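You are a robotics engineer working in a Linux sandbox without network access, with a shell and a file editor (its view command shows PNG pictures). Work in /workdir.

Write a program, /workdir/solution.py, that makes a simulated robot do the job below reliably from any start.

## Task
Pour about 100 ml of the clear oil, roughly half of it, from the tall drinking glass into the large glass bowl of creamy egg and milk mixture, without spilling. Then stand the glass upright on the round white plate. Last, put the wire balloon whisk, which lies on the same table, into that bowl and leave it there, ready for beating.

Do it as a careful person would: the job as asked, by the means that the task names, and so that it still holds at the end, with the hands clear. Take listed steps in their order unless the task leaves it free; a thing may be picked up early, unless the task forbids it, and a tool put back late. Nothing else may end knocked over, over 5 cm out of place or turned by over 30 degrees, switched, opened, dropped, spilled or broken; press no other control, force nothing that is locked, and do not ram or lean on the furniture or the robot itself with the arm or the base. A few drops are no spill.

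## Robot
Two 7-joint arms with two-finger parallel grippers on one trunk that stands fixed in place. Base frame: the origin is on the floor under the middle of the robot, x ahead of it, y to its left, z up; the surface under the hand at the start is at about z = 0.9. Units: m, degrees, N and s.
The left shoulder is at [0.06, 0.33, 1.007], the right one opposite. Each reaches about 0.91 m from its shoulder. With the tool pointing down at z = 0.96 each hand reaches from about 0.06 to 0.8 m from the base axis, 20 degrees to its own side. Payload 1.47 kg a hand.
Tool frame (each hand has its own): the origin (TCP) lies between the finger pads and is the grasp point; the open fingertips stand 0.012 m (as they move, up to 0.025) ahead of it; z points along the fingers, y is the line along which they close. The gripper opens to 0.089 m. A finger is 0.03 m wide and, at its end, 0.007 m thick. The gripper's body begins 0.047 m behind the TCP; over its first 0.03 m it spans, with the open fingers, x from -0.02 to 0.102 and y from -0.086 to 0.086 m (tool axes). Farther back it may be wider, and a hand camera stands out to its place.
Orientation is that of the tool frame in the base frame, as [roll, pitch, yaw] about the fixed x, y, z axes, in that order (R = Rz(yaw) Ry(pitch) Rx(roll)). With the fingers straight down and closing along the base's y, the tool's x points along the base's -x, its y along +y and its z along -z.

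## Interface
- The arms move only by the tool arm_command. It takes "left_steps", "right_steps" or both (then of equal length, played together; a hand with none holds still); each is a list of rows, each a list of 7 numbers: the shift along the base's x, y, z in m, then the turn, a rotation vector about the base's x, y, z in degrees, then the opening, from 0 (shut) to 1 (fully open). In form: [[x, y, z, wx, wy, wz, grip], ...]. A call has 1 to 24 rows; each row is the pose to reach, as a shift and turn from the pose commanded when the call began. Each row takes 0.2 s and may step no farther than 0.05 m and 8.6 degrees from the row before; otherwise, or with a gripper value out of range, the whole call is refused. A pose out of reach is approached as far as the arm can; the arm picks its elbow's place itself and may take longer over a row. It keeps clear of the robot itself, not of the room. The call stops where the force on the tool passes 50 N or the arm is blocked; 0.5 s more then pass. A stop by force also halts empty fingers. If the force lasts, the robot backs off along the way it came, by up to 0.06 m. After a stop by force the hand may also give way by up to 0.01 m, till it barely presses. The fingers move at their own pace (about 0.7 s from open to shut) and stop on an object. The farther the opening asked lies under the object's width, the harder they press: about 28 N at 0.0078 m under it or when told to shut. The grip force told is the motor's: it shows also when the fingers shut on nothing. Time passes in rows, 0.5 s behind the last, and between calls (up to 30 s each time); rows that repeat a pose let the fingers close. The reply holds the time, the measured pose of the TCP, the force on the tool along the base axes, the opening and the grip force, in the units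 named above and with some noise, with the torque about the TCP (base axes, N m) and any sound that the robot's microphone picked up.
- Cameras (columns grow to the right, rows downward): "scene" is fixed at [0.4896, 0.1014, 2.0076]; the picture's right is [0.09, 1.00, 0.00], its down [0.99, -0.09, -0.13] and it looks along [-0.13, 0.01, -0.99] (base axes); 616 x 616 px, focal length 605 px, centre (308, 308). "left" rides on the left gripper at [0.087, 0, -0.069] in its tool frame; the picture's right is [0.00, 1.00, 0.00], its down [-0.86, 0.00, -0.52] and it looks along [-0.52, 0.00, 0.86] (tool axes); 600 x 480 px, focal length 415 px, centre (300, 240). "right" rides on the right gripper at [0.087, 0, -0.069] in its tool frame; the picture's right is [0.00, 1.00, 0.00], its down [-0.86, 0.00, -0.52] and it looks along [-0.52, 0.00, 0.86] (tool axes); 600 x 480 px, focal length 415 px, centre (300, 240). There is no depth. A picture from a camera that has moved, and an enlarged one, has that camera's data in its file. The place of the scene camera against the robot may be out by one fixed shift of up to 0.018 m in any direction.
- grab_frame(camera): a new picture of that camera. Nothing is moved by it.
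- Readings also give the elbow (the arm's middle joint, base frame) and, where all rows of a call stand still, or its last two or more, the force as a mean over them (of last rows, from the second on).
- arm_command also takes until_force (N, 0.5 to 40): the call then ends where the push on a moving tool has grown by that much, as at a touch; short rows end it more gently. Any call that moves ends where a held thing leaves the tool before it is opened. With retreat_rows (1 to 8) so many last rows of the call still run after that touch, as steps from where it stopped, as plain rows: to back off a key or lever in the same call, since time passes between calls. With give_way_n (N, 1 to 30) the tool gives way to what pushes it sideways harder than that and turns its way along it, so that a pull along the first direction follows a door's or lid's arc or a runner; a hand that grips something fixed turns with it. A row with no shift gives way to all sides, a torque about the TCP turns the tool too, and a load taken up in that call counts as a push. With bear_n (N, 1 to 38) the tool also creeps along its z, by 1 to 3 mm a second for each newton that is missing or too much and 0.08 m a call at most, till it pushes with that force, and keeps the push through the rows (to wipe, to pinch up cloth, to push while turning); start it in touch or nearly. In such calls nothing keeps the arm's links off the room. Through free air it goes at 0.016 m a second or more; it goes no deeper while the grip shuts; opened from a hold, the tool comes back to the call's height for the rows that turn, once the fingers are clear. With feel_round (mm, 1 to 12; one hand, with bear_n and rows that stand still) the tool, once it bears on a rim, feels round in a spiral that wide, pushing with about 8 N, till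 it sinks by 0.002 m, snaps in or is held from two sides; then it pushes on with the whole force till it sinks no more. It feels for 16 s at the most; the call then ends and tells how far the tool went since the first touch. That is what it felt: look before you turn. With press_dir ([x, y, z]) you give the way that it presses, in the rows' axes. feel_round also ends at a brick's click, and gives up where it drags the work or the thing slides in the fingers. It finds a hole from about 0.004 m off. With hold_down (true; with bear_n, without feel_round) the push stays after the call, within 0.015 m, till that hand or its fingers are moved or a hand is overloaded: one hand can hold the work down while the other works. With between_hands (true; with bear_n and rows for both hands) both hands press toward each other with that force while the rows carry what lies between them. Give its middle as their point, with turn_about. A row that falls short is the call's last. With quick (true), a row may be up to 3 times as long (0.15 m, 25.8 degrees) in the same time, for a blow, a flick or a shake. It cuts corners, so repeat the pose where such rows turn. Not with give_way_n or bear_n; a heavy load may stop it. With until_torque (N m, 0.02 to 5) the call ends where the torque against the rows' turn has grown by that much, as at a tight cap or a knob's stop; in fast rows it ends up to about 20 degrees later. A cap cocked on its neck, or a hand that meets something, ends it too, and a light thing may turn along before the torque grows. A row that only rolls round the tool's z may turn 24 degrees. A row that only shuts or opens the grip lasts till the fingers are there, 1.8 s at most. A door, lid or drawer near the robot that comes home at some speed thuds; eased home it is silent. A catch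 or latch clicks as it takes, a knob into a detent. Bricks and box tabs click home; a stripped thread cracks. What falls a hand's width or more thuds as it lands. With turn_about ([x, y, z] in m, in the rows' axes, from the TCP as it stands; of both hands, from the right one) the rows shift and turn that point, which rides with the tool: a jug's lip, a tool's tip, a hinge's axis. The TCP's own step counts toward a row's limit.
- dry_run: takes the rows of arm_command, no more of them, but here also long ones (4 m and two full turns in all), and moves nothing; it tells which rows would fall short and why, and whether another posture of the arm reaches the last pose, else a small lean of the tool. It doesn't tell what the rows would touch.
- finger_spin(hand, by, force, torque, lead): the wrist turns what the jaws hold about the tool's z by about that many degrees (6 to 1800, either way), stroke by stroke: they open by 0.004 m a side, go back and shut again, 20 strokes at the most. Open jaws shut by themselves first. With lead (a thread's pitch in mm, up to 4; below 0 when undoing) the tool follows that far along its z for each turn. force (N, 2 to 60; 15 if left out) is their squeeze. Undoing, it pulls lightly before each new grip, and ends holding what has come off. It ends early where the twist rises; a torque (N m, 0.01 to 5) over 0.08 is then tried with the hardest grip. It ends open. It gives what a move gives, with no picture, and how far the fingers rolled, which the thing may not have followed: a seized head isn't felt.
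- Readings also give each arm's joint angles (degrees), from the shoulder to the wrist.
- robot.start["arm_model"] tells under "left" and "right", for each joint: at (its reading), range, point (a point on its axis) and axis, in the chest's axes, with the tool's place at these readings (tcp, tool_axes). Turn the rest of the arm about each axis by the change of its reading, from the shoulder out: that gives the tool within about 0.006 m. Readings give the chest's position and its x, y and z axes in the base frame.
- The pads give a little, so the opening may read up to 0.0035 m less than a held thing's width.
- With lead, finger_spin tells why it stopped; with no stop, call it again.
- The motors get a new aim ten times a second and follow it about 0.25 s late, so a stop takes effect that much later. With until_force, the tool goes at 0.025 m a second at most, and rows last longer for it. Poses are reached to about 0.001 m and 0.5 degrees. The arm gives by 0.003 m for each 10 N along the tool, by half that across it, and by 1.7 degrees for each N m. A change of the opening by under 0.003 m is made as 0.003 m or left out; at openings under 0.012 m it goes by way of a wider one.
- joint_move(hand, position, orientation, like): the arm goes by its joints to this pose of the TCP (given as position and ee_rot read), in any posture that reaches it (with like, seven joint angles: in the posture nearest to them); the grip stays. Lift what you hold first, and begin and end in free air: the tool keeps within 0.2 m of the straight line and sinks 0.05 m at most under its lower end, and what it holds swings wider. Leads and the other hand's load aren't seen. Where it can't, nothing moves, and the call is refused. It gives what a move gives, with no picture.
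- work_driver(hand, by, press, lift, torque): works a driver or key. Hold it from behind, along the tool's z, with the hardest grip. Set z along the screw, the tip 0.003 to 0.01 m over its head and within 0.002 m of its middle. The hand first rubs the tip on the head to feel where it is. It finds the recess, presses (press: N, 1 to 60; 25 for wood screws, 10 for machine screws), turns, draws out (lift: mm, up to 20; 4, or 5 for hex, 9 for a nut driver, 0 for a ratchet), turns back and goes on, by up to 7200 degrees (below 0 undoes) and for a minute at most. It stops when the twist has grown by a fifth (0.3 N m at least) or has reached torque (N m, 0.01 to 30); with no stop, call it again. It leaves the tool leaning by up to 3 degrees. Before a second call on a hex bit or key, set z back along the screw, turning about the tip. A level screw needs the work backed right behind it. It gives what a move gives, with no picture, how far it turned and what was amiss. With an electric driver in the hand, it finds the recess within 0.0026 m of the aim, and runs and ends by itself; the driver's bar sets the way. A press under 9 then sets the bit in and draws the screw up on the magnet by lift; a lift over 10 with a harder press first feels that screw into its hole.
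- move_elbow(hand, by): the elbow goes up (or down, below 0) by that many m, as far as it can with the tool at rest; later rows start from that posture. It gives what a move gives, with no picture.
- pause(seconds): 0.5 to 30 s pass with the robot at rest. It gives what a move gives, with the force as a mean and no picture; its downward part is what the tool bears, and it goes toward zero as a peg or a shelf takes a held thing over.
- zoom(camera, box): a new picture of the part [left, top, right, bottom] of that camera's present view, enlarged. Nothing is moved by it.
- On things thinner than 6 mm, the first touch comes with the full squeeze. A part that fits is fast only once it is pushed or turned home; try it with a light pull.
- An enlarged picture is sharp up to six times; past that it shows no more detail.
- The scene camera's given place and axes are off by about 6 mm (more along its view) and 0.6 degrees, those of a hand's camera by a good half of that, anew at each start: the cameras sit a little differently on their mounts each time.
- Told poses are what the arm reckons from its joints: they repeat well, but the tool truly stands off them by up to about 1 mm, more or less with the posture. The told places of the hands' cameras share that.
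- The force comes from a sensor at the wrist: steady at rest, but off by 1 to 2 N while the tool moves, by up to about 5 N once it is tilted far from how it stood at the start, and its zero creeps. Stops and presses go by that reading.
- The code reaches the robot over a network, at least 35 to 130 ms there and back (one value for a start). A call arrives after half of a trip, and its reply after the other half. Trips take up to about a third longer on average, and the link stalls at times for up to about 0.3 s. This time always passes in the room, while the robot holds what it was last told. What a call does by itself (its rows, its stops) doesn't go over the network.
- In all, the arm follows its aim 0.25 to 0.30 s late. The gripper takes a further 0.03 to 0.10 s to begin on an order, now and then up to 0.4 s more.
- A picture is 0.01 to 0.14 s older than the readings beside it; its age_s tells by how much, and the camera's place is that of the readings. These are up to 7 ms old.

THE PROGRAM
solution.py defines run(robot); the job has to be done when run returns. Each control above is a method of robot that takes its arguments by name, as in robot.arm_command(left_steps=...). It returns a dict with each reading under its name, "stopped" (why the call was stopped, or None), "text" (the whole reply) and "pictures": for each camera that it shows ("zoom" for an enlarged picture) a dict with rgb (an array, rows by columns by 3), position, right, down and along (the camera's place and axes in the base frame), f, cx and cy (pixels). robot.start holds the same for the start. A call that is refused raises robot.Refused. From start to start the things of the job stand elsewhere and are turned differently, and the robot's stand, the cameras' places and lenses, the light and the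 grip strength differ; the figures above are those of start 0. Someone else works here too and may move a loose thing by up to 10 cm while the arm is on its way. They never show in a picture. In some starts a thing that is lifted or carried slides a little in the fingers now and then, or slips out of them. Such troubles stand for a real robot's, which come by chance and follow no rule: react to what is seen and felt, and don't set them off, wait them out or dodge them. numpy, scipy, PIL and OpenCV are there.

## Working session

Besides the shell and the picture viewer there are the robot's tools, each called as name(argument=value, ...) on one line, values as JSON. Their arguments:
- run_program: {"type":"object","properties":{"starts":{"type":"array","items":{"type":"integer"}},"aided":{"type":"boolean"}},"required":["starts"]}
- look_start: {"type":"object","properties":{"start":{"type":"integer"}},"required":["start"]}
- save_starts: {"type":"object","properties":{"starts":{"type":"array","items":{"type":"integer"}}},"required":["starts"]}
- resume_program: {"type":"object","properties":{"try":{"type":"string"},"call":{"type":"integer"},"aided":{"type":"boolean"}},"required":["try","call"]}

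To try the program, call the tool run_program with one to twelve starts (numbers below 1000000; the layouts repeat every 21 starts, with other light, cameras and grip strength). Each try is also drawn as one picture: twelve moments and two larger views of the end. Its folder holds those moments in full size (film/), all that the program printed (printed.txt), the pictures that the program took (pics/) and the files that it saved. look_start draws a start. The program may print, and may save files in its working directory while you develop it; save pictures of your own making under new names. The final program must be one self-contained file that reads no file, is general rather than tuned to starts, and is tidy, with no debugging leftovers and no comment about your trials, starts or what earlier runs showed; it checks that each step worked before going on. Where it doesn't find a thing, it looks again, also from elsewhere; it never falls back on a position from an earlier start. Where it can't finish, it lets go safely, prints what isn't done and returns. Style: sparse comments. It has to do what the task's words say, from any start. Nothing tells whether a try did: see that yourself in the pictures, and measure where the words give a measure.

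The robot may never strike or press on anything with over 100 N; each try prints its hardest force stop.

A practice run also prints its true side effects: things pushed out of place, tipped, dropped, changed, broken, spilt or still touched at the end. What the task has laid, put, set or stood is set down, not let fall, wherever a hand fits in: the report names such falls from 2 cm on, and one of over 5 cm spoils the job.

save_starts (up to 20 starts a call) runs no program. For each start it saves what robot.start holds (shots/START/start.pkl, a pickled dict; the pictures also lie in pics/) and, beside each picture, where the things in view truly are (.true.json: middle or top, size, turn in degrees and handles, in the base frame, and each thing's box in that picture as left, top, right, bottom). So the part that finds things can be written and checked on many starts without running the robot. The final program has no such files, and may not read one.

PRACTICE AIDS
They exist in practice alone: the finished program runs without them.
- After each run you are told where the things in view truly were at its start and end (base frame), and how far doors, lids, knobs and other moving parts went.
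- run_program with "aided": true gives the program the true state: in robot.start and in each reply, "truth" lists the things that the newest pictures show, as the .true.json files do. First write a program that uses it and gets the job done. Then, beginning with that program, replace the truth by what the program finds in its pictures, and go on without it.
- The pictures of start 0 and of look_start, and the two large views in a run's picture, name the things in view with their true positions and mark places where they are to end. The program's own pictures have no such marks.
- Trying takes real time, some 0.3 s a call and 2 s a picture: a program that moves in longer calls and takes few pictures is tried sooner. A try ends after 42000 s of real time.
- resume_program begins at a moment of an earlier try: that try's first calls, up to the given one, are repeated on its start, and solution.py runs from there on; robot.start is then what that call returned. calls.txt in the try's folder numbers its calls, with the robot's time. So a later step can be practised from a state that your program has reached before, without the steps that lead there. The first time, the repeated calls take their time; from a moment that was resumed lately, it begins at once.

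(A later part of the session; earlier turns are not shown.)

run_program(starts=[21,22,23,24,25,26,27,28,29,30,31,32], aided=true)

```text
start 21: the program ran to its end; ended at 226 s after 143 calls; force stops 0; side effects: none; picture: runs/013_start21/film.png
truly, at the start (base frame, m): drinking glass middle [0.55, -0.07, 0.954], turned -90.0 degrees; large glass mixing bowl middle [0.6, 0.15, 0.952], turned -90.0 degrees; side plate middle [0.43, -0.21, 0.91], turned -90.0 degrees; balloon whisk middle [0.451, 0.43, 0.922], turned 0.0 degrees
truly, at the end (base frame, m): drinking glass middle [0.429, -0.207, 0.96], turned -123.0 degrees; large glass mixing bowl middle [0.6, 0.15, 0.952], turned -90.0 degrees; side plate middle [0.43, -0.21, 0.91], turned -90.0 degrees; balloon whisk middle [0.567, 0.166, 0.993], turned -30.0 degrees
truly, parts that move: kitchen scale tare button slides from 0 (shut) to 2 (open) mm: -0 at the start, -0 to -0 on the way, -0 at the end
10.8, -40.8, -18.4, 160.9, -8.5, 44.9, -18.2] miss [0.0008 0.     0.0003] [-0.0646 -0.1893 -0.0802]
  [201.2] handle [0.4769 0.3162 0.9222] -19.18558442899548 0.63
  [203.4]       TRUE whisk [0.477 0.317 0.922] {'yaw': -19.0, 'tilt': 175}
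  [203.4] grip whisk 0.0208
  [205.6]       TRUE whisk [0.477 0.318 1.067] {'yaw': -19.0, 'tilt': 177}
  [205.6] at left [0.3786 0.3507 1.0798] [11.8, -44.1, -13.7, 138.1, -5.2, 71.4, -17.0] miss [-0.0001 -0.0002 -0.0005] [ 0.0865 -0.3464  0.0506]
  [205.6] spot bowl 0.88 [0.597  0.1485] -19.18558442899548 0.14
  [205.6] held whisk [ 0.0985 -0.0001  0.0386] [ 0.9786 -0.0025  0.2059] 0.79 0.0208
  [205.6] best 0.8851559050840396 -30
  [208.5]       TRUE whisk [0.549 0.177 1.109] {'yaw': -29.0, 'tilt': 154}
  [208.5] at left [0.4747 0.2191 1.1693] [20.1, 7.2, -3.4, 72.8, -3.3, 113.5, -13.9] miss [ 0.0006 -0.0005  0.0006] [ 0.0467  0.2024 -0.0091]
  [208.5] again bowl scene 0.78 [0.597  0.1485]
  [208.5] held whisk [ 0.098  -0.0002  0.0412] [0.9751 0.001  0.2219] 0.74 0.0208
  [210.6]       TRUE whisk [0.548 0.178 1.049] {'yaw': -29.0, 'tilt': 154}
  [210.6] at left [0.4737 0.2194 1.1096] [20.0, 3.0, -3.1, 88.2, -3.3, 102.4, -13.1] miss [-0.0005  0.0004 -0.    ] [ 0.0467  0.2024 -0.0091]
  [210.6] held whisk [ 0.098  -0.      0.0415] [0.9739 0.0029 0.2268] 0.74 0.0208
  [212.5]       TRUE whisk [0.548 0.177 1.011] {'yaw': -29.0, 'tilt': 154}
  [212.5] at left [0.474  0.2191 1.072 ] [19.9, 2.3, -3.0, 95.3, -3.3, 96.3, -12.6] miss [-0.     -0.     -0.0005] [-0.1015 -0.0584 -0.0089]
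  [215.4]       TRUE whisk [0.548 0.177 0.99 ] {'yaw': -29.0, 'tilt': 154}
  [215.4] lower stopped in row 12 (left hand): the force on the tool changed by as much as was asked; the commanded pose now lies on the row's line, as far along as the tool got [0.474  0.2188 1.0513] [0.0, 0.1, -0.1]
  [215.4] held whisk [ 0.0983 -0.0001  0.0386] [0.9786 0.0016 0.2058] 0.71 0.0208
  [215.4] balloon [ 0.0322 -0.0184  0.0526] -24.001306509320607
  [217.6]       TRUE whisk [0.567 0.166 0.993] {'yaw': -30.0, 'tilt': 161}
  [219.4] at left [0.493  0.2082 1.1377] [19.7, 9.5, -2.4, 75.3, -3.0, 108.9, -13.0] miss [ 0.      0.0007 -0.0008] [0. 0. 0.]
  [219.4] rests [0.5601 0.171  0.98  ] 0.65
  [220.7] park left [(np.float64(0.74), array([0])), (np.float64(0.83), array([2])), (np.float64(1.19), array([1]))]
  [223.7] parked left [0.2996 0.3295 1.2803] [11.7, -82.7, -11.4, 144.4, 4.5, 55.1, -17.2]
  [225.5] balloon [ 0.0442 -0.0253  0.0462] -19.771219315531532
Done.

start 22: the program ran to its end; ended at 191 s after 125 calls; force stops 0; side effects: none; picture: runs/013_start22/film.png
truly, at the start (base frame, m): drinking glass middle [0.65, -0.17, 0.954], turned -90.0 degrees; large glass mixing bowl middle [0.7, 0.05, 0.952], turned -90.0 degrees; side plate middle [0.53, -0.31, 0.91], turned -90.0 degrees; balloon whisk middle [0.551, 0.33, 0.922], turned 0.0 degrees
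truly, at the end (base frame, m): drinking glass middle [0.532, -0.308, 0.96], turned -151.0 degrees; large glass mixing bowl middle [0.7, 0.05, 0.952], turned -90.0 degrees; side plate middle [0.53, -0.31, 0.91], turned -90.0 degrees; balloon whisk middle [0.67, 0.074, 0.991], turned -31.0 degrees
33 -0.1     0.3198]
  [161.3] handle [0.5506 0.3311 0.9206] 0.36394353619956554 0.72
  [163.9] at left [0.4453 0.3308 0.9307] [7.1, -31.3, -9.5, 164.0, -12.6, 17.5, 9.0] miss [-0.0003  0.0003  0.0007] [ 0.1755 -0.2988  0.0635]
  [163.9] handle [0.551  0.3304 0.9217] 0.11992758877326656 0.63
  [166.4] grip whisk 0.0208
  [168.7]       TRUE whisk [0.551 0.331 1.073] {'yaw': 0.0, 'tilt': 5}
  [168.7] at left [0.4455 0.3311 1.081 ] [10.6, -41.8, -8.6, 144.6, -9.5, 47.5, 7.5] miss [0.0002 0.0003 0.0003] [0. 0. 0.]
  [168.7] spot bowl 0.89 [0.7005 0.057 ] 0.11992758877326656 0.14
  [168.7] held whisk [0.0877 0.0003 0.0586] [0.9092 0.004  0.4162] 0.73 0.0208
  [168.7] best 1.1436824451511725 -30
  [172.3]       TRUE whisk [0.654 0.083 1.111] {'yaw': -30.0, 'tilt': 23}
  [172.3] at left [0.5769 0.1278 1.1688] [22.2, 22.3, -1.4, 54.0, 0.5, 102.6, -8.8] miss [ 0.     -0.0004  0.0004] [0.0571 0.3122 0.0693]
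  [172.3] again bowl scene 0.77 [0.7005 0.057 ]
  [172.3] held whisk [0.0863 0.0006 0.0688] [0.8759 0.0075 0.4825] 0.73 0.0208
  [174.8]       TRUE whisk [0.651 0.085 1.052] {'yaw': -30.0, 'tilt': 24}
  [174.8] at left [0.5746 0.1295 1.1103] [22.2, 16.2, -1.2, 73.0, 0.3, 90.2, -8.7] miss [-0.0004  0.0002 -0.0013] [-0.0924  0.0519 -0.0304]
  [174.8] held whisk [0.0863 0.0003 0.0675] [0.8738 0.0032 0.4864] 0.74 0.0208
  [176.8]       TRUE whisk [0.651 0.085 1.016] {'yaw': -30.0, 'tilt': 24}
  [176.8] at left [0.5747 0.1295 1.0737] [22.2, 14.6, -1.0, 81.3, 0.2, 83.4, -8.7] miss [-0.0001  0.      0.0008] [-0.0924  0.0519 -0.0304]
  [179.9]       TRUE whisk [0.652 0.084 0.993] {'yaw': -30.0, 'tilt': 23}
  [179.9] lower stopped in row 12 (left hand): the force on the tool changed by as much as was asked; the commanded pose now lies on the row's line, as far along as the tool got [0.5752 0.1297 1.0502] [-0.1, 0.1, -0.5]
  [179.9] held whisk [0.0884 0.0007 0.0586] [0.9113 0.0035 0.4118] 0.76 0.0208
  [179.9] balloon [ 0.0307 -0.0174  0.0514] -24.001131494098573
  [182.1]       TRUE whisk [0.67  0.074 0.991] {'yaw': -31.0, 'tilt': 20}
  [183.9] at left [0.5742 0.1298 1.1402] [21.7, 18.3, -0.6, 64.9, 0.1, 96.1, -8.7] miss [-0.0001 -0.0001 -0.0004] [0. 0. 0.]
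  [183.9] rests [0.6641 0.0796 0.9789] 0.68
  [185.3] park left [(np.float64(0.81), array([0])), (np.float64(0.9), array([2])), (np.float64(1.31), array([1]))]
  [188.3] parked left [0.2993 0.3299 1.2801] [12.1, -83.0, -11.7, 144.6, 4.2, 54.9, -16.9]
  [190.2] balloon [ 0.0445 -0.0244  0.0437] -20.606394264305205
Done.

start 23: the program ran to its end; ended at 189 s after 125 calls; force stops 0; side effects: none; picture: runs/013_start23/film.png
truly, at the start (base frame, m): drinking glass middle [0.6, -0.07, 0.954], turned -90.0 degrees; large glass mixing bowl middle [0.65, 0.15, 0.952], turned -90.0 degrees; side plate middle [0.48, -0.21, 0.91], turned -90.0 degrees; balloon whisk middle [0.501, 0.43, 0.922], turned 0.0 degrees
truly, at the end (base frame, m): drinking glass middle [0.48, -0.209, 0.96], turned -136.0 degrees; large glass mixing bowl middle [0.65, 0.15, 0.952], turned -90.0 degrees; side plate middle [0.48, -0.21, 0.91], turned -90.0 degrees; balloon whisk middle [0.615, 0.16, 0.991], turned -18.0 degrees
3 0.9222] 0.24092215934185823 0.69
  [161.8] at left [0.3982 0.4301 0.9293] [4.1, -33.3, -23.0, 156.1, -12.4, 41.2, -8.7] miss [ 0.0001  0.0002 -0.0007] [-0.0962 -0.2002  0.2152]
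  [161.8] handle [0.5015 0.43   0.922 ] 0.11537708763050697 0.63
  [164.1] grip whisk 0.0208
  [166.4]       TRUE whisk [0.501 0.43  1.072] {'yaw': 0.0, 'tilt': 5}
  [166.4] at left [0.3979 0.4296 1.0792] [6.0, -39.1, -18.4, 135.0, -9.6, 67.9, -7.3] miss [-0.0003 -0.0005 -0.0001] [ 0.1929  0.2003 -0.1486]
  [166.4] spot bowl 0.85 [0.651 0.153] 0.11537708763050697 0.14
  [166.4] held whisk [0.0982 0.0002 0.0325] [0.9873 0.     0.1589] 0.81 0.0208
  [166.4] best 1.0725604488368734 -15
  [170.1]       TRUE whisk [0.597 0.167 1.111] {'yaw': -15.0, 'tilt': 24}
  [170.1] at left [0.5146 0.1899 1.1685] [18.9, 20.9, -2.9, 54.0, 1.2, 119.6, 1.1] miss [-0.0002  0.0002  0.0011] [-0.2964 -0.127   0.2686]
  [170.1] again bowl scene 0.78 [0.6525 0.1515]
  [170.1] held whisk [ 0.0979 -0.0004  0.0356] [ 0.9803 -0.0022  0.1976] 0.79 0.0208
  [172.6]       TRUE whisk [0.598 0.165 1.049] {'yaw': -15.0, 'tilt': 24}
  [172.6] at left [0.5147 0.188  1.1056] [19.2, 14.1, -2.6, 74.7, 1.0, 105.4, 1.4] miss [-0.0008 -0.0001 -0.001 ] [-0.0308  0.1117  0.219 ]
  [172.6] held whisk [ 0.0963 -0.0007  0.047 ] [ 0.961  -0.0077  0.2765] 0.77 0.0208
  [174.4]       TRUE whisk [0.599 0.166 1.016] {'yaw': -15.0, 'tilt': 24}
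  [174.4] at left [0.5167 0.1887 1.073 ] [18.9, 13.3, -2.6, 81.2, 1.5, 100.0, 1.5] miss [0.0008 0.0005 0.0003] [ 0.3592 -0.3035 -0.3043]
  [177.7]       TRUE whisk [0.6   0.166 0.99 ] {'yaw': -15.0, 'tilt': 24}
  [177.7] lower stopped in row 13 (left hand): the force on the tool changed by as much as was asked; the commanded pose now lies on the row's line, as far along as the tool got [0.5174 0.1883 1.0465] [0.7, 0.2, 0.1]
  [177.7] held whisk [ 0.0958 -0.0009  0.0487] [ 0.9569 -0.0088  0.2902] 0.72 0.0208
  [177.7] balloon [ 0.0369 -0.0091  0.0463] -24.100648396180773
  [180.1]       TRUE whisk [0.615 0.16  0.991] {'yaw': -18.0, 'tilt': 19}
  [181.9] at left [0.5381 0.1837 1.1331] [18.0, 23.1, -2.3, 57.0, 1.8, 114.2, 1.5] miss [-0.001   0.0004 -0.0006] [-0.0257 -0.0966 -0.    ]
  [181.9] rests [0.603  0.1643 0.9776] 0.71
  [183.4] park left [(np.float64(0.89), array([0])), (np.float64(0.98), array([2])), (np.float64(1.33), array([1]))]
  [186.7] parked left [0.3006 0.3293 1.2804] [13.9, -83.4, -11.7, 144.9, 1.7, 54.2, -14.6]
  [188.5] balloon [ 0.04   -0.0156  0.0432] -20.157342460873277
Done.

start 24: the program ran to its end; ended at 188 s after 126 calls; force stops 0; side effects: none; picture: runs/013_start24/film.png
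truly, at the start (base frame, m): drinking glass middle [0.6, -0.02, 0.954], turned -90.0 degrees; large glass mixing bowl middle [0.65, 0.2, 0.952], turned -90.0 degrees; side plate middle [0.48, -0.16, 0.91], turned -90.0 degrees; balloon whisk middle [0.501, 0.48, 0.922], turned 0.0 degrees
truly, at the end (base frame, m): drinking glass middle [0.478, -0.158, 0.96], turned -121.0 degrees; large glass mixing bowl middle [0.65, 0.2, 0.952], turned -90.0 degrees; side plate middle [0.48, -0.16, 0.91], turned -90.0 degrees; balloon whisk middle [0.616, 0.216, 0.991], turned -30.0 degrees
, -6.1, 153.2, 6.7, 40.3, -31.4] miss [-0.0003  0.0001 -0.0003] [0.2895 0.2002 0.1452]
  [161.2] handle [0.5021 0.4804 0.9226] 0.06934105461332428 0.56
  [163.5] grip whisk 0.0208
  [165.7]       TRUE whisk [0.501 0.48  1.071] {'yaw': 0.0, 'tilt': 5}
  [165.7] at left [0.3957 0.4797 1.0794] [-22.8, -32.8, -4.2, 132.4, 5.1, 67.0, -28.0] miss [-0.0002 -0.0003 -0.0003] [ 0.  -0.1  0. ]
  [165.7] spot bowl 0.87 [0.645  0.1995] 0.06934105461332428 0.14
  [165.7] held whisk [ 0.1005 -0.0006  0.0358] [ 0.9845 -0.0036  0.1754] 0.75 0.0208
  [165.7] best 0.9740769563325773 -30
  [169.1]       TRUE whisk [0.598 0.227 1.112] {'yaw': -30.0, 'tilt': 24}
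  [169.1] at left [0.5212 0.2708 1.1699] [-3.7, 15.9, 18.9, 61.9, -9.9, 115.9, -18.2] miss [ 0.0004 -0.0002  0.0004] [-0.2653  0.2695 -0.0299]
  [169.1] again bowl scene 0.55 [0.645  0.1995]
  [169.1] again bowl right 0.55 [0.645  0.1995]
  [169.1] again bowl left 0.55 [0.645  0.1995]
  [169.1] held whisk [ 0.0981 -0.0007  0.045 ] [ 0.9626 -0.006   0.271 ] 0.63 0.0208
  [171.9]       TRUE whisk [0.596 0.227 1.051] {'yaw': -30.0, 'tilt': 24}
  [171.9] at left [0.5202 0.2716 1.1087] [-5.8, 10.4, 18.2, 79.7, -7.4, 103.5, -18.6] miss [-0.0006  0.0004 -0.0001] [ 0.1049 -0.0604 -0.0489]
  [171.9] held whisk [ 0.1002 -0.0003  0.0367] [ 0.9825 -0.0033  0.1864] 0.64 0.0208
  [173.8]       TRUE whisk [0.597 0.226 1.014] {'yaw': -30.0, 'tilt': 24}
  [173.8] at left [0.5211 0.2706 1.0723] [-6.1, 9.3, 17.9, 87.2, -7.0, 97.1, -18.3] miss [ 0.0002 -0.0006 -0.    ] [ 0.1048 -0.0605  0.0511]
  [176.7]       TRUE whisk [0.598 0.226 0.993] {'yaw': -30.0, 'tilt': 24}
  [176.7] lower stopped in row 12 (left hand): the force on the tool changed by as much as was asked; the commanded pose now lies on the row's line, as far along as the tool got [0.5214 0.2706 1.0504] [0.8, 0.5, 0.5]
  [176.7] held whisk [ 0.099  -0.0006  0.0364] [ 0.9845 -0.003   0.1753] 0.61 0.0208
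  [176.7] balloon [ 0.0325 -0.0195  0.0514] -23.89983336463211
  [179.1]       TRUE whisk [0.616 0.216 0.991] {'yaw': -30.0, 'tilt': 20}
  [181.1] at left [0.5404 0.2605 1.1373] [-2.7, 18.0, 18.3, 64.9, -9.4, 111.2, -17.1] miss [ 0.0003  0.0004 -0.0005] [0. 0. 0.]
  [181.1] rests [0.608  0.2215 0.9796] 0.66
  [182.4] park left [(np.float64(0.8), array([0])), (np.float64(0.94), array([2])), (np.float64(1.21), array([1]))]
  [185.5] parked left [0.2996 0.3293 1.2791] [-10.2, -78.9, -7.8, 143.4, 28.3, 60.9, -36.8]
  [187.3] balloon [ 0.0443 -0.0253  0.0455] -19.932604263367594
Done.

start 25: the program ran to its end; ended at 195 s after 125 calls; force stops 0; side effects: none; picture: runs/013_start25/film.png
truly, at the start (base frame, m): drinking glass middle [0.7, -0.07, 0.954], turned -90.0 degrees; large glass mixing bowl middle [0.75, 0.15, 0.952], turned -90.0 degrees; side plate middle [0.58, -0.21, 0.91], turned -90.0 degrees; balloon whisk middle [0.601, 0.43, 0.922], turned 0.0 degrees
truly, at the end (base frame, m): drinking glass middle [0.584, -0.209, 0.96], turned -135.0 degrees; large glass mixing bowl middle [0.75, 0.15, 0.952], turned -90.0 degrees; side plate middle [0.58, -0.21, 0.91], turned -90.0 degrees; balloon whisk middle [0.714, 0.16, 0.991], turned -18.0 degrees
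 0.0105]
  [165.5] handle [0.6018 0.4289 0.9228] -0.1168569503740808 0.71
  [168.0] at left [0.4962 0.4293 0.9294] [24.0, -21.3, -44.3, 157.9, -19.1, 2.1, -4.2] miss [-0.0006  0.0002 -0.0006] [ 0.0788 -0.0001 -0.0553]
  [168.0] handle [0.6009 0.4295 0.9226] 0.03828998937304506 0.62
  [170.3] grip whisk 0.0208
  [172.5]       TRUE whisk [0.601 0.429 1.072] {'yaw': 0.0, 'tilt': 5}
  [172.5] at left [0.4963 0.4286 1.0798] [20.3, -37.2, -32.0, 142.4, -20.0, 33.5, 0.4] miss [ 0.0001 -0.0007  0.0004] [0. 0. 0.]
  [172.5] spot bowl 0.88 [0.7515 0.1515] 0.03828998937304506 0.14
  [172.5] held whisk [0.0766 0.     0.0737] [0.8165 0.002  0.5774] 0.71 0.0208
  [172.5] best 1.0020516064800098 -15
  [176.5]       TRUE whisk [0.697 0.167 1.109] {'yaw': -15.0, 'tilt': 24}
  [176.5] at left [0.6127 0.1892 1.1672] [32.3, 16.4, -23.9, 66.7, 7.4, 89.3, -4.5] miss [-0.0003  0.0008 -0.0005] [-0.0629 -0.0867 -0.2842]
  [176.5] again bowl scene 0.8 [0.7515 0.1515]
  [176.5] held whisk [0.0766 0.0002 0.0739] [0.8166 0.0001 0.5771] 0.73 0.0208
  [179.0]       TRUE whisk [0.698 0.166 1.05 ] {'yaw': -15.0, 'tilt': 24}
  [179.0] at left [0.6134 0.189  1.1084] [33.8, 12.6, -23.1, 81.6, 5.6, 77.8, -4.4] miss [0.0003 0.0002 0.0004] [-0.037   0.0101  0.2157]
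  [179.0] held whisk [0.0754 0.0005 0.0782] [0.7928 0.0012 0.6095] 0.7 0.0208
  [181.0]       TRUE whisk [0.696 0.166 1.013] {'yaw': -15.0, 'tilt': 24}
  [181.0] at left [0.612  0.1892 1.0715] [34.1, 11.4, -22.6, 89.1, 5.1, 71.4, -4.3] miss [ 0.0002 -0.0002 -0.0002] [-0.037   0.0101  0.2157]
  [184.1]       TRUE whisk [0.699 0.166 0.997] {'yaw': -15.0, 'tilt': 19}
  [184.1] lower stopped in row 12 (left hand): the force on the tool changed by as much as was asked; the commanded pose now lies on the row's line, as far along as the tool got [0.6124 0.1895 1.0478] [-0.4, 0.4, -0.4]
  [184.1] held whisk [0.0791 0.0003 0.0723] [ 0.8321 -0.0016  0.5546] 0.69 0.0208
  [184.1] balloon [ 0.0356 -0.0099  0.0489] -24.099869715898656
  [186.3]       TRUE whisk [0.714 0.16  0.991] {'yaw': -18.0, 'tilt': 19}
  [188.1] at left [0.5987 0.1928 1.1374] [33.0, 10.3, -21.8, 79.5, 4.4, 82.0, -3.7] miss [ 0.      0.     -0.0002] [0. 0. 0.]
  [188.1] rests [0.7121 0.1601 0.9842] 0.7
  [189.5] park left [(np.float64(0.78), array([0])), (np.float64(0.89), array([2])), (np.float64(1.28), array([1]))]
  [192.3] parked left [0.2996 0.3296 1.2801] [25.9, -86.4, -13.7, 144.8, -12.1, 55.3, -3.4]
  [194.2] balloon [ 0.0504 -0.0204  0.0509] -19.42018452358879
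Done.

start 26: the program ran to its end; ended at 191 s after 123 calls; force stops 0; side effects: none; picture: runs/013_start26/film.png
truly, at the start (base frame, m): drinking glass middle [0.6, -0.07, 0.954], turned -90.0 degrees; large glass mixing bowl middle [0.65, 0.15, 0.952], turned -90.0 degrees; side plate middle [0.48, -0.21, 0.91], turned -90.0 degrees; balloon whisk middle [0.501, 0.43, 0.922], turned 0.0 degrees
truly, at the end (base frame, m): drinking glass middle [0.481, -0.205, 0.96], turned -136.0 degrees; large glass mixing bowl middle [0.65, 0.15, 0.952], turned -90.0 degrees; side plate middle [0.48, -0.21, 0.91], turned -90.0 degrees; balloon whisk middle [0.614, 0.16, 0.991], turned -16.0 degrees
5009 0.4302 0.9213] 0.34430961963726575 0.68
  [164.2] at left [0.3957 0.4293 0.9303] [4.2, -34.1, -23.2, 156.5, -12.8, 41.6, -8.2] miss [-0.0002 -0.0003  0.0003] [-0.     -0.      0.1443]
  [164.2] handle [0.5006 0.4298 0.9224] 0.1393416687178458 0.63
  [166.5] grip whisk 0.0208
  [168.7]       TRUE whisk [0.501 0.429 1.072] {'yaw': 0.0, 'tilt': 5}
  [168.7] at left [0.3961 0.4292 1.0803] [6.3, -39.3, -18.5, 134.9, -9.8, 68.4, -7.1] miss [ 0.0004 -0.0001  0.    ] [ 0.0005 -0.2     0.1   ]
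  [168.7] spot bowl 0.88 [0.6495 0.1515] 0.1393416687178458 0.14
  [168.7] held whisk [ 0.1001 -0.0005  0.0352] [ 0.9841 -0.0033  0.1775] 0.76 0.0208
  [168.7] best 1.0405621630834365 -15
  [172.6]       TRUE whisk [0.596 0.166 1.111] {'yaw': -14.0, 'tilt': 23}
  [172.6] at left [0.5104 0.1884 1.169 ] [19.1, 18.6, -3.0, 57.2, 1.6, 117.8, 2.4] miss [-0.0008  0.      0.0004] [ 0.1109  0.2811 -0.6499]
  [172.6] again bowl scene 0.78 [0.6495 0.15  ]
  [172.6] held whisk [ 0.1001 -0.0003  0.0352] [ 0.984  -0.0014  0.1783] 0.74 0.0208
  [175.1]       TRUE whisk [0.596 0.164 1.051] {'yaw': -15.0, 'tilt': 24}
  [175.1] at left [0.5119 0.1872 1.1089] [19.3, 13.4, -2.6, 75.0, 1.1, 105.5, 1.6] miss [0.0007 0.0003 0.0003] [ 0.1287 -0.0349  0.4258]
  [175.1] held whisk [ 0.0995 -0.0003  0.0361] [ 0.9827 -0.0024  0.1854] 0.72 0.0208
  [177.1]       TRUE whisk [0.596 0.165 1.013] {'yaw': -15.0, 'tilt': 24}
  [177.1] at left [0.5117 0.1871 1.0712] [19.3, 12.0, -2.5, 83.2, 1.1, 99.0, 2.1] miss [ 0.0001  0.0002 -0.0004] [ 0.0775 -0.2275 -0.1744]
  [180.1]       TRUE whisk [0.597 0.164 0.991] {'yaw': -15.0, 'tilt': 24}
  [180.1] lower stopped in row 12 (left hand): the force on the tool changed by as much as was asked; the commanded pose now lies on the row's line, as far along as the tool got [0.512  0.1872 1.049 ] [0.1, -0.2, 0.5]
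  [180.1] held whisk [ 0.0999 -0.0002  0.0342] [ 0.9849 -0.0031  0.1728] 0.7 0.0208
  [180.1] balloon [ 0.0363 -0.0092  0.0506] -24.099854801946254
  [182.2]       TRUE whisk [0.614 0.16  0.991] {'yaw': -16.0, 'tilt': 19}
  [184.4] at left [0.5325 0.1817 1.1358] [18.5, 21.8, -2.2, 58.5, 1.4, 113.9, 2.0] miss [-0.0007 -0.0001 -0.0005] [0. 0. 0.]
  [184.4] rests [0.6052 0.1637 0.9816] 0.65
  [185.7] park left [(np.float64(0.87), array([0])), (np.float64(0.96), array([2])), (np.float64(1.31), array([1]))]
  [188.9] parked left [0.2996 0.3298 1.28  ] [14.7, -83.7, -11.9, 144.9, 0.7, 54.4, -13.9]
  [190.7] balloon [ 0.0462 -0.0117  0.0475] -19.943413110879156
Done.

start 27: the program ran to its end; ended at 188 s after 124 calls; force stops 0; side effects: none; picture: runs/013_start27/film.png
truly, at the start (base frame, m): drinking glass middle [0.5, -0.02, 0.954], turned -90.0 degrees; large glass mixing bowl middle [0.55, 0.2, 0.952], turned -90.0 degrees; side plate middle [0.38, -0.16, 0.91], turned -90.0 degrees; balloon whisk middle [0.401, 0.48, 0.922], turned 0.0 degrees
truly, at the end (base frame, m): drinking glass middle [0.382, -0.161, 0.96], turned -150.0 degrees; large glass mixing bowl middle [0.55, 0.2, 0.952], turned -90.0 degrees; side plate middle [0.38, -0.16, 0.91], turned -90.0 degrees; balloon whisk middle [0.513, 0.205, 0.991], turned -15.0 degrees
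dle [0.4022 0.4805 0.9222] 0.261140869616713 0.65
  [162.1] at left [0.2968 0.4793 0.929 ] [11.8, -68.7, -46.8, 162.9, -43.2, 65.9, -0.6] miss [-0.0004 -0.0007 -0.001 ] [ 0.0004 -0.1     0.0611]
  [162.1] handle [0.4019 0.4805 0.9224] 0.0333525492223238 0.55
  [164.4] grip whisk 0.0209
  [166.6]       TRUE whisk [0.401 0.479 1.072] {'yaw': 0.0, 'tilt': 5}
  [166.6] at left [0.2968 0.4791 1.0793] [19.2, -65.3, -31.4, 140.0, -28.6, 85.4, -0.5] miss [ 0.     -0.0002  0.0003] [-0.  -0.   0.1]
  [166.6] spot bowl 0.85 [0.552 0.195] 0.0333525492223238 0.14
  [166.6] held whisk [ 0.1    -0.0002  0.0307] [ 0.9897 -0.0004  0.1435] 0.7 0.0209
  [166.6] best 0.8534359634803863 -15
  [170.2]       TRUE whisk [0.5  0.21 1.11] {'yaw': -15.0, 'tilt': 24}
  [170.2] at left [0.4144 0.232  1.1674] [38.1, -5.9, -20.6, 88.0, -1.8, 111.5, 2.7] miss [ 0.0002  0.0002 -0.0002] [-0.2531  0.17   -0.0656]
  [170.2] again bowl scene 0.77 [0.552 0.195]
  [170.2] held whisk [ 0.0996 -0.0003  0.0335] [ 0.986  -0.0023  0.1669] 0.73 0.0209
  [172.5]       TRUE whisk [0.499 0.21  1.05 ] {'yaw': -15.0, 'tilt': 24}
  [172.5] at left [0.4144 0.2324 1.1081] [37.4, -9.2, -19.9, 101.3, -2.2, 101.4, 3.2] miss [0.0001 0.0005 0.0002] [ 0.1903 -0.0505 -0.0871]
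  [172.5] held whisk [ 0.0997 -0.0003  0.0327] [0.9871 0.0008 0.1601] 0.73 0.0209
  [174.3]       TRUE whisk [0.499 0.209 1.013] {'yaw': -15.0, 'tilt': 24}
  [174.3] at left [0.4141 0.2312 1.0706] [37.1, -9.9, -19.4, 108.1, -2.7, 95.5, 3.9] miss [-0.     -0.0003 -0.0002] [-0.3293 -0.1204 -0.1648]
  [177.4]       TRUE whisk [0.499 0.209 0.99 ] {'yaw': -15.0, 'tilt': 24}
  [177.4] lower stopped in row 13 (left hand): the force on the tool changed by as much as was asked; the commanded pose now lies on the row's line, as far along as the tool got [0.4143 0.2309 1.0477] [0.9, 0.4, -1.0]
  [177.4] held whisk [ 0.0996 -0.0002  0.0307] [ 0.9892 -0.003   0.1464] 0.73 0.0209
  [177.4] balloon [ 0.0356 -0.0099  0.0502] -24.100847289199233
  [179.7]       TRUE whisk [0.513 0.205 0.991] {'yaw': -15.0, 'tilt': 19}
  [181.5] at left [0.4352 0.225  1.1344] [35.8, -3.1, -19.3, 90.8, -1.0, 106.4, 1.9] miss [-0.0004  0.0003 -0.0005] [0. 0. 0.]
  [181.5] rests [0.5044 0.2083 0.9799] 0.66
  [183.0] park left [(np.float64(0.73), array([0])), (np.float64(0.82), array([2])), (np.float64(1.15), array([1]))]
  [186.0] parked left [0.2991 0.3297 1.2791] [29.7, -87.3, -14.0, 144.6, -16.5, 56.6, -0.1]
  [187.8] balloon [ 0.0429 -0.0119  0.0457] -19.963854119778087
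Done.

start 28: the program ran to its end; ended at 443 s after 255 calls; force stops 0; side effects: none; picture: runs/013_start28/film.png
truly, at the start (base frame, m): drinking glass middle [0.7, -0.17, 0.954], turned -90.0 degrees; large glass mixing bowl middle [0.75, 0.05, 0.952], turned -90.0 degrees; side plate middle [0.58, -0.31, 0.91], turned -90.0 degrees; balloon whisk middle [0.601, 0.33, 0.922], turned 0.0 degrees
truly, at the end (base frame, m): drinking glass middle [0.575, -0.311, 0.96], turned -153.0 degrees; large glass mixing bowl middle [0.752, 0.046, 0.952], turned -94.0 degrees; side plate middle [0.58, -0.31, 0.91], turned -90.0 degrees; balloon whisk middle [0.711, 0.05, 0.989], turned -16.0 degrees
 -0.0064]
  [410.7] handle [0.7042 0.231  0.9218] 26.377417258688446 0.58
  [413.5] at left [0.6102 0.1847 0.9296] [20.4, 8.8, 3.5, 125.0, -80.8, 37.9, 114.8] miss [ 0.0001  0.0003 -0.0004] [ 0.3889 -0.365   0.113 ]
  [413.5] handle [0.7042 0.231  0.9217] 26.6253300569825 0.58
  [416.0] grip whisk 0.0208
  [418.3]       TRUE whisk [0.703 0.23  1.071] {'yaw': 26.0, 'tilt': 36}
  [418.3] at left [0.6099 0.1847 1.0798] [20.4, -3.5, 5.0, 118.0, -58.8, 45.4, 87.9] miss [-0.0003  0.      0.0002] [ 0.0446 -0.0895  0.    ]
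  [418.3] spot bowl 0.87 [0.75   0.0405] 26.6253300569825 0.14
  [418.3] held whisk [ 0.0581 -0.0006  0.0869] [ 0.6881 -0.0005  0.7256] 0.65 0.0208
  [418.3] best 0.8464298974511352 -15
  [422.6]       TRUE whisk [0.698 0.053 1.111] {'yaw': -16.0, 'tilt': 42}
  [422.6] at left [0.6138 0.0764 1.1684] [21.8, 10.3, 5.0, 79.0, -5.7, 68.6, 12.5] miss [ 0.0004 -0.0001 -0.0003] [-0.1639  0.149  -0.1666]
  [422.6] again bowl scene 0.84 [0.75   0.0405]
  [422.6] held whisk [0.0565 0.001  0.0919] [0.6562 0.0086 0.7545] 0.68 0.0208
  [425.8]       TRUE whisk [0.694 0.053 1.052] {'yaw': -16.0, 'tilt': 42}
  [425.8] at left [0.6105 0.0774 1.1093] [21.3, 7.7, 5.0, 92.2, -5.2, 57.9, 12.4] miss [-0.0008 -0.0004 -0.0005] [0.308  0.1236 0.2254]
  [425.8] held whisk [0.0583 0.0007 0.0861] [0.691  0.0062 0.7228] 0.7 0.0208
  [427.8]       TRUE whisk [0.697 0.053 1.014] {'yaw': -15.0, 'tilt': 42}
  [427.8] at left [0.6137 0.0766 1.0714] [21.4, 8.5, 4.9, 97.1, -6.4, 52.5, 13.9] miss [-0.0001 -0.0004  0.0001] [-0.3058 -0.0199 -0.3044]
  [431.0]       TRUE whisk [0.699 0.053 0.991] {'yaw': -15.0, 'tilt': 42}
  [431.0] lower stopped in row 13 (left hand): the force on the tool changed by as much as was asked; the commanded pose now lies on the row's line, as far along as the tool got [0.6148 0.0768 1.0483] [1.3, 0.1, 1.0]
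  [431.0] held whisk [0.0583 0.001  0.0863] [0.6899 0.0075 0.7239] 0.7 0.0208
  [431.0] balloon [ 0.0373 -0.0089  0.0503] -23.898024932938792
  [433.4]       TRUE whisk [0.711 0.05  0.989] {'yaw': -16.0, 'tilt': 47}
  [435.8] at left [0.5806 0.0855 1.1315] [21.4, 1.9, 5.5, 95.5, -5.5, 60.6, 13.5] miss [0.0001 0.     0.0003] [0. 0. 0.]
  [435.8] rests [0.711  0.0512 0.9928] 0.71
  [437.3] park left [(np.float64(0.69), array([0])), (np.float64(0.86), array([2])), (np.float64(1.22), array([1]))]
  [440.8] parked left [0.2999 0.3303 1.2805] [18.5, -84.3, -12.8, 144.6, -3.4, 54.7, -11.0]
  [442.7] balloon [ 0.053  -0.0137  0.0622] -17.803622253264365
Done.

start 29: the program ran to its end; ended at 190 s after 126 calls; force stops 0; side effects: none; picture: runs/013_start29/film.png
truly, at the start (base frame, m): drinking glass middle [0.55, -0.02, 0.954], turned -90.0 degrees; large glass mixing bowl middle [0.6, 0.2, 0.952], turned -90.0 degrees; side plate middle [0.43, -0.16, 0.91], turned -90.0 degrees; balloon whisk middle [0.451, 0.48, 0.922], turned 0.0 degrees; pastry brush middle [0.69, -0.515, 0.906], turned -4.0 degrees; wooden spoon middle [0.68, -0.59, 0.908], turned 1.0 degrees; rubber spatula middle [0.68, -0.44, 0.906], turned 3.0 degrees
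truly, at the end (base frame, m): drinking glass middle [0.433, -0.158, 0.96], turned -136.0 degrees; large glass mixing bowl middle [0.6, 0.2, 0.952], turned -90.0 degrees; side plate middle [0.43, -0.16, 0.91], turned -90.0 degrees; balloon whisk middle [0.565, 0.21, 0.991], turned -18.0 degrees
truly, parts that move: kitchen scale tare button slides from 0 (shut) to 2 (open) mm: -0 at the start, -0 to -0 on the way, -0 at the end
161.1] handle [0.4519 0.4806 0.9216] 0.1676120300679734 0.65
  [163.6] at left [0.3473 0.4805 0.9299] [-0.2, -42.9, -31.8, 159.3, -19.8, 46.8, -14.9] miss [ 0.0004  0.0002 -0.0001] [ 0.0003 -0.1    -0.0324]
  [163.6] handle [0.4521 0.4805 0.9221] 0.19247778005274166 0.58
  [165.9] grip whisk 0.0207
  [168.2]       TRUE whisk [0.45  0.48  1.071] {'yaw': 0.0, 'tilt': 5}
  [168.2] at left [0.3466 0.4804 1.0793] [2.7, -46.7, -23.9, 137.2, -13.6, 72.6, -13.8] miss [-0.0007 -0.0001 -0.0006] [0. 0. 0.]
  [168.2] spot bowl 0.81 [0.6015 0.2055] 0.19247778005274166 0.14
  [168.2] held whisk [0.0995 0.0003 0.0356] [0.984  0.0018 0.1783] 0.77 0.0207
  [168.2] best 0.869645599327588 -15
  [172.1]       TRUE whisk [0.547 0.22  1.112] {'yaw': -15.0, 'tilt': 24}
  [172.1] at left [0.4641 0.2422 1.1693] [17.0, 4.2, -4.7, 76.5, -0.3, 113.2, -2.9] miss [ 0.0001 -0.0003  0.0005] [0.0303 0.0954 0.1062]
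  [172.1] again bowl scene 0.76 [0.603  0.2025]
  [172.1] held whisk [ 0.0988 -0.0003  0.0368] [0.9817 0.0023 0.1906] 0.75 0.0207
  [174.6]       TRUE whisk [0.549 0.216 1.051] {'yaw': -15.0, 'tilt': 24}
  [174.6] at left [0.4656 0.239  1.1083] [17.2, 0.9, -4.2, 90.9, -0.5, 102.2, -2.2] miss [ 0.      0.0003 -0.0003] [0.0303 0.0954 0.1062]
  [174.6] held whisk [ 0.0989 -0.0001  0.0374] [0.9811 0.0018 0.1937] 0.72 0.0207
  [176.6]       TRUE whisk [0.549 0.216 1.015] {'yaw': -15.0, 'tilt': 24}
  [176.6] at left [0.4656 0.2391 1.0723] [17.1, -0.2, -4.1, 98.0, -0.5, 96.2, -2.1] miss [-0.0001  0.0001  0.0004] [0.0303 0.0954 0.1062]
  [179.7]       TRUE whisk [0.55  0.216 0.99 ] {'yaw': -15.0, 'tilt': 24}
  [179.7] lower stopped in row 13 (left hand): the force on the tool changed by as much as was asked; the commanded pose now lies on the row's line, as far along as the tool got [0.4665 0.2393 1.047 ] [0.7, 0.0, 0.2]
  [179.7] held whisk [0.0992 0.0001 0.0325] [0.9877 0.0011 0.1562] 0.7 0.0207
  [179.7] balloon [ 0.0366 -0.0099  0.0497] -23.799999740995844
  [181.8]       TRUE whisk [0.565 0.21  0.991] {'yaw': -18.0, 'tilt': 19}
  [183.8] at left [0.4866 0.2334 1.1346] [16.5, 7.3, -3.9, 78.7, -0.2, 108.5, -1.9] miss [-0.0009 -0.0001  0.0003] [-0.3151 -0.4339 -0.5508]
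  [183.8] rests [0.5536 0.2154 0.9807] 0.65
  [185.3] park left [(np.float64(0.73), array([0])), (np.float64(0.84), array([2])), (np.float64(1.15), array([1]))]
  [188.3] parked left [0.3    0.3299 1.28  ] [13.9, -83.5, -12.1, 144.9, 2.2, 54.4, -15.7]
  [190.2] balloon [ 0.0404 -0.0156  0.0472] -19.58954082248363
Done.

start 30: the program ran to its end; ended at 197 s after 128 calls; force stops 0; side effects: none; picture: runs/013_start30/film.png
truly, at the start (base frame, m): drinking glass middle [0.55, -0.07, 0.954], turned -90.0 degrees; large glass mixing bowl middle [0.6, 0.15, 0.952], turned -90.0 degrees; side plate middle [0.43, -0.21, 0.91], turned -90.0 degrees; balloon whisk middle [0.451, 0.43, 0.922], turned 0.0 degrees
truly, at the end (base frame, m): drinking glass middle [0.43, -0.209, 0.96], turned -124.0 degrees; large glass mixing bowl middle [0.6, 0.15, 0.952], turned -90.0 degrees; side plate middle [0.43, -0.21, 0.91], turned -90.0 degrees; balloon whisk middle [0.566, 0.164, 0.991], turned -32.0 degrees
63.3, -16.3, 47.9, -8.2] miss [-0.0002  0.0001  0.0006] [ 0.0983 -0.1992 -0.1959]
  [169.6] handle [0.4508 0.4307 0.9224] 0.26857185080603524 0.65
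  [172.0] grip whisk 0.0208
  [174.2]       TRUE whisk [0.451 0.43  1.071] {'yaw': 0.0, 'tilt': 5}
  [174.2] at left [0.3465 0.43   1.0798] [3.3, -49.4, -17.1, 140.2, -11.0, 73.4, -7.4] miss [ 0.0004 -0.0003 -0.0008] [ 0.001 -0.1   -0.   ]
  [174.2] spot bowl 0.87 [0.5985 0.147 ] 0.26857185080603524 0.14
  [174.2] held whisk [0.0988 0.0001 0.0367] [0.9854 0.0023 0.1705] 0.78 0.0208
  [174.2] best 0.9133418642790943 -30
  [178.0]       TRUE whisk [0.551 0.174 1.113] {'yaw': -30.0, 'tilt': 24}
  [178.0] at left [0.4758 0.2174 1.1711] [19.2, 7.9, -2.2, 71.7, -3.3, 114.1, -13.6] miss [-0.0004 -0.      0.0006] [-0.0399  0.1364 -0.0677]
  [178.0] again bowl scene 0.44 [0.5985 0.147 ]
  [178.0] again bowl right 0.44 [0.5985 0.147 ]
  [178.0] again bowl left 0.44 [0.5985 0.147 ]
  [178.0] held whisk [ 0.0991 -0.0002  0.0363] [ 0.9878 -0.0029  0.1559] 0.71 0.0208
  [180.8]       TRUE whisk [0.552 0.174 1.053] {'yaw': -30.0, 'tilt': 24}
  [180.8] at left [0.4766 0.2176 1.1109] [19.0, 3.8, -2.0, 87.1, -3.2, 102.7, -12.9] miss [ 0.0001  0.     -0.0006] [ 0.0094  0.2234 -0.1678]
  [180.8] held whisk [0.0986 0.0006 0.0352] [ 0.9881 -0.0001  0.1535] 0.71 0.0208
  [182.8]       TRUE whisk [0.552 0.175 1.015] {'yaw': -30.0, 'tilt': 24}
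  [182.8] at left [0.4771 0.2184 1.074 ] [18.8, 3.1, -1.9, 94.0, -3.2, 97.0, -12.7] miss [0.0001 0.0006 0.0004] [-0.1535 -0.2592 -0.0922]
  [186.1]       TRUE whisk [0.552 0.175 0.99 ] {'yaw': -30.0, 'tilt': 24}
  [186.1] lower stopped in row 13 (left hand): the force on the tool changed by as much as was asked; the commanded pose now lies on the row's line, as far along as the tool got [0.477  0.2182 1.0494] [0.1, -0.3, -0.1]
  [186.1] held whisk [0.0987 0.0004 0.0366] [ 0.9858 -0.0001  0.1679] 0.7 0.0208
  [186.1] balloon [ 0.0321 -0.0177  0.0478] -24.300648384238702
  [188.5]       TRUE whisk [0.566 0.164 0.991] {'yaw': -32.0, 'tilt': 20}
  [190.3] at left [0.4968 0.2068 1.1355] [18.8, 10.8, -1.3, 74.0, -3.2, 109.4, -13.3] miss [ 0.0003  0.0001 -0.001 ] [-0.0502 -0.0865  0.    ]
  [190.3] rests [0.5579 0.1711 0.978 ] 0.67
  [191.7] park left [(np.float64(0.75), array([0])), (np.float64(0.84), array([2])), (np.float64(1.2), array([1]))]
  [194.8] parked left [0.3004 0.3299 1.2798] [10.8, -82.8, -11.7, 144.9, 6.1, 54.5, -18.6]
  [196.6] balloon [ 0.0398 -0.0248  0.0442] -19.749082890824965
Done.

start 31: the program ran to its end; ended at 190 s after 126 calls; force stops 0; side effects: none; picture: runs/013_start31/film.png
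truly, at the start (base frame, m): drinking glass middle [0.5, -0.07, 0.954], turned -90.0 degrees; large glass mixing bowl middle [0.55, 0.15, 0.952], turned -90.0 degrees; side plate middle [0.38, -0.21, 0.91], turned -90.0 degrees; balloon whisk middle [0.401, 0.43, 0.922], turned 0.0 degrees; glass flour bowl middle [0.64, -0.315, 0.945], turned -70.0 degrees
truly, at the end (base frame, m): drinking glass middle [0.377, -0.213, 0.96], turned -161.0 degrees; large glass mixing bowl middle [0.55, 0.15, 0.952], turned -90.0 degrees; side plate middle [0.38, -0.21, 0.91], turned -90.0 degrees; balloon whisk middle [0.514, 0.159, 0.991], turned -17.0 degrees
4298 0.9218] 0.1362819240482668 0.63
  [164.5] at left [0.2959 0.4292 0.9304] [18.7, -75.9, -42.3, 166.7, -43.5, 71.3, 10.5] miss [-0.0003 -0.0004  0.0004] [ 0.0974 -0.1996 -0.138 ]
  [164.5] handle [0.4009 0.4301 0.9235] 0.29156829261726797 0.64
  [167.0] grip whisk 0.0208
  [169.2]       TRUE whisk [0.401 0.43  1.072] {'yaw': 0.0, 'tilt': 5}
  [169.2] at left [0.2956 0.4294 1.0805] [26.4, -68.9, -26.8, 142.6, -28.1, 88.2, 10.1] miss [-0.0003  0.0002  0.0001] [-0.0967 -0.0004  0.0745]
  [169.2] spot bowl 0.89 [0.5505 0.1485] 0.29156829261726797 0.14
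  [169.2] held whisk [ 0.1001 -0.0006  0.034 ] [ 0.9865 -0.0031  0.1637] 0.8 0.0208
  [169.2] best 0.8856751814230743 -15
  [172.9]       TRUE whisk [0.496 0.162 1.107] {'yaw': -15.0, 'tilt': 27}
  [172.9] at left [0.4131 0.1848 1.1692] [46.0, -2.7, -23.7, 84.4, 0.8, 112.2, 7.5] miss [ 0.0005 -0.0004  0.0004] [-0.005   0.0013  0.0929]
  [172.9] again bowl scene 0.59 [0.5505 0.1485]
  [172.9] held whisk [ 0.0994 -0.0003  0.0376] [ 0.9776 -0.0013  0.2107] 0.73 0.0208
  [175.3]       TRUE whisk [0.495 0.163 1.045] {'yaw': -15.0, 'tilt': 27}
  [175.3] at left [0.4115 0.1855 1.107 ] [45.6, -6.8, -22.4, 99.1, -0.5, 101.2, 8.5] miss [-0.0005  0.     -0.0006] [0.021  0.0979 0.0929]
  [175.3] held whisk [ 0.0992 -0.0003  0.0401] [ 0.9732 -0.0015  0.23  ] 0.74 0.0208
  [176.9]       TRUE whisk [0.495 0.164 1.009] {'yaw': -15.0, 'tilt': 27}
  [176.9] at left [0.4116 0.186  1.0707] [45.2, -7.8, -22.0, 105.9, -0.8, 95.2, 8.5] miss [-0.0003  0.0005 -0.0004] [0.021  0.0979 0.0929]
  [179.8]       TRUE whisk [0.496 0.163 0.988] {'yaw': -15.0, 'tilt': 27}
  [179.8] lower stopped in row 12 (left hand): the force on the tool changed by as much as was asked; the commanded pose now lies on the row's line, as far along as the tool got [0.4126 0.1856 1.0503] [0.5, -0.3, 0.4]
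  [179.8] held whisk [ 0.0995 -0.0002  0.0399] [ 0.9733 -0.0019  0.2294] 0.69 0.0208
  [179.8] balloon [ 0.037  -0.0101  0.0528] -23.799999469399417
  [182.1]       TRUE whisk [0.514 0.159 0.991] {'yaw': -17.0, 'tilt': 19}
  [184.1] at left [0.4331 0.1812 1.1374] [43.2, -0.7, -22.2, 87.8, 1.3, 106.8, 6.6] miss [-0.0002  0.0004 -0.    ] [0. 0. 0.]
  [184.1] rests [0.5095 0.1609 0.9815] 0.6
  [185.3] park left [(np.float64(0.76), array([0])), (np.float64(0.84), array([2])), (np.float64(1.19), array([1]))]
  [188.5] parked left [0.3    0.3289 1.2808] [35.8, -88.1, -14.1, 143.6, -22.9, 58.6, 5.3]
  [190.3] balloon [ 0.0491 -0.0133  0.0465] -20.456318309313794
Done.

start 32: the program ran to its end; ended at 191 s after 125 calls; force stops 0; side effects: none; picture: runs/013_start32/film.png
truly, at the start (base frame, m): drinking glass middle [0.7, -0.07, 0.954], turned -90.0 degrees; large glass mixing bowl middle [0.75, 0.15, 0.952], turned -90.0 degrees; side plate middle [0.58, -0.21, 0.91], turned -90.0 degrees; balloon whisk middle [0.601, 0.43, 0.922], turned 0.0 degrees
truly, at the end (base frame, m): drinking glass middle [0.585, -0.212, 0.96], turned -136.0 degrees; large glass mixing bowl middle [0.75, 0.15, 0.952], turned -90.0 degrees; side plate middle [0.58, -0.21, 0.91], turned -90.0 degrees; balloon whisk middle [0.714, 0.157, 0.991], turned -16.0 degrees
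[0.6008 0.4319 0.9203] 0.18111854901646457 0.69
  [163.1] at left [0.4953 0.4319 0.9297] [24.2, -21.6, -45.4, 158.0, -20.9, 1.8, -3.1] miss [-0.0005  0.0003 -0.0003] [ 0.0774  0.3003 -0.0571]
  [163.1] handle [0.601  0.4324 0.9212] 0.23973040382679645 0.61
  [165.4] grip whisk 0.0209
  [167.6]       TRUE whisk [0.601 0.43  1.071] {'yaw': 0.0, 'tilt': 5}
  [167.6] at left [0.4953 0.4316 1.0792] [20.9, -37.9, -33.0, 142.7, -21.2, 33.4, 1.1] miss [ 0.     -0.0003 -0.0005] [ 0.0005 -0.1    -0.    ]
  [167.6] spot bowl 0.9 [0.7545 0.147 ] 0.23973040382679645 0.14
  [167.6] held whisk [0.0775 0.0001 0.0682] [ 0.8519 -0.0004  0.5238] 0.72 0.0209
  [167.6] best 1.0340872833757313 -15
  [171.5]       TRUE whisk [0.703 0.159 1.11 ] {'yaw': -15.0, 'tilt': 24}
  [171.5] at left [0.6192 0.1842 1.169 ] [32.4, 18.6, -25.1, 63.7, 9.1, 90.2, -5.1] miss [0.0005 0.0007 0.0006] [ 0.3317 -0.296   0.0686]
  [171.5] again bowl scene 0.81 [0.7545 0.147 ]
  [171.5] held whisk [0.0755 0.0003 0.0783] [ 0.8034 -0.0005  0.5954] 0.75 0.0209
  [173.9]       TRUE whisk [0.699 0.16  1.052] {'yaw': -15.0, 'tilt': 24}
  [173.9] at left [0.6153 0.1837 1.1106] [35.2, 13.1, -24.3, 80.9, 6.0, 77.8, -3.9] miss [-0.0002 -0.001   0.0002] [0.0279 0.096  0.0047]
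  [173.9] held whisk [0.0748 0.     0.0782] [ 0.8036 -0.      0.5951] 0.75 0.0209
  [175.9]       TRUE whisk [0.7   0.16  1.014] {'yaw': -15.0, 'tilt': 24}
  [175.9] at left [0.6159 0.1848 1.0724] [35.4, 12.3, -23.8, 88.1, 5.6, 71.4, -3.9] miss [-0.0001  0.0006 -0.0011] [ 0.002  -0.0006  0.0047]
  [179.3]       TRUE whisk [0.705 0.159 0.998] {'yaw': -15.0, 'tilt': 17}
  [179.3] lower stopped in row 13 (left hand): the force on the tool changed by as much as was asked; the commanded pose now lies on the row's line, as far along as the tool got [0.6165 0.1843 1.0461] [0.5, -0.4, -0.6]
  [179.3] held whisk [ 0.081  -0.0005  0.0685] [ 0.8654 -0.0034  0.5011] 0.74 0.0209
  [179.3] balloon [ 0.0358 -0.0091  0.0451] -24.100044684359794
  [181.7]       TRUE whisk [0.714 0.157 0.991] {'yaw': -16.0, 'tilt': 19}
  [183.8] at left [0.6021 0.1882 1.1358] [38.4, 11.3, -27.9, 79.2, 5.9, 81.5, -4.0] miss [-0.0004 -0.0001  0.0003] [0. 0. 0.]
  [183.8] rests [0.7072 0.1604 0.9784] 0.67
  [185.3] park left [(np.float64(0.81), array([0])), (np.float64(0.92), array([2])), (np.float64(1.32), array([1]))]
  [188.4] parked left [0.3003 0.3303 1.2794] [30.5, -87.1, -14.0, 144.3, -17.5, 56.8, 1.1]
  [190.2] balloon [ 0.0433 -0.0122  0.0446] -19.741986494578626
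Done.
```

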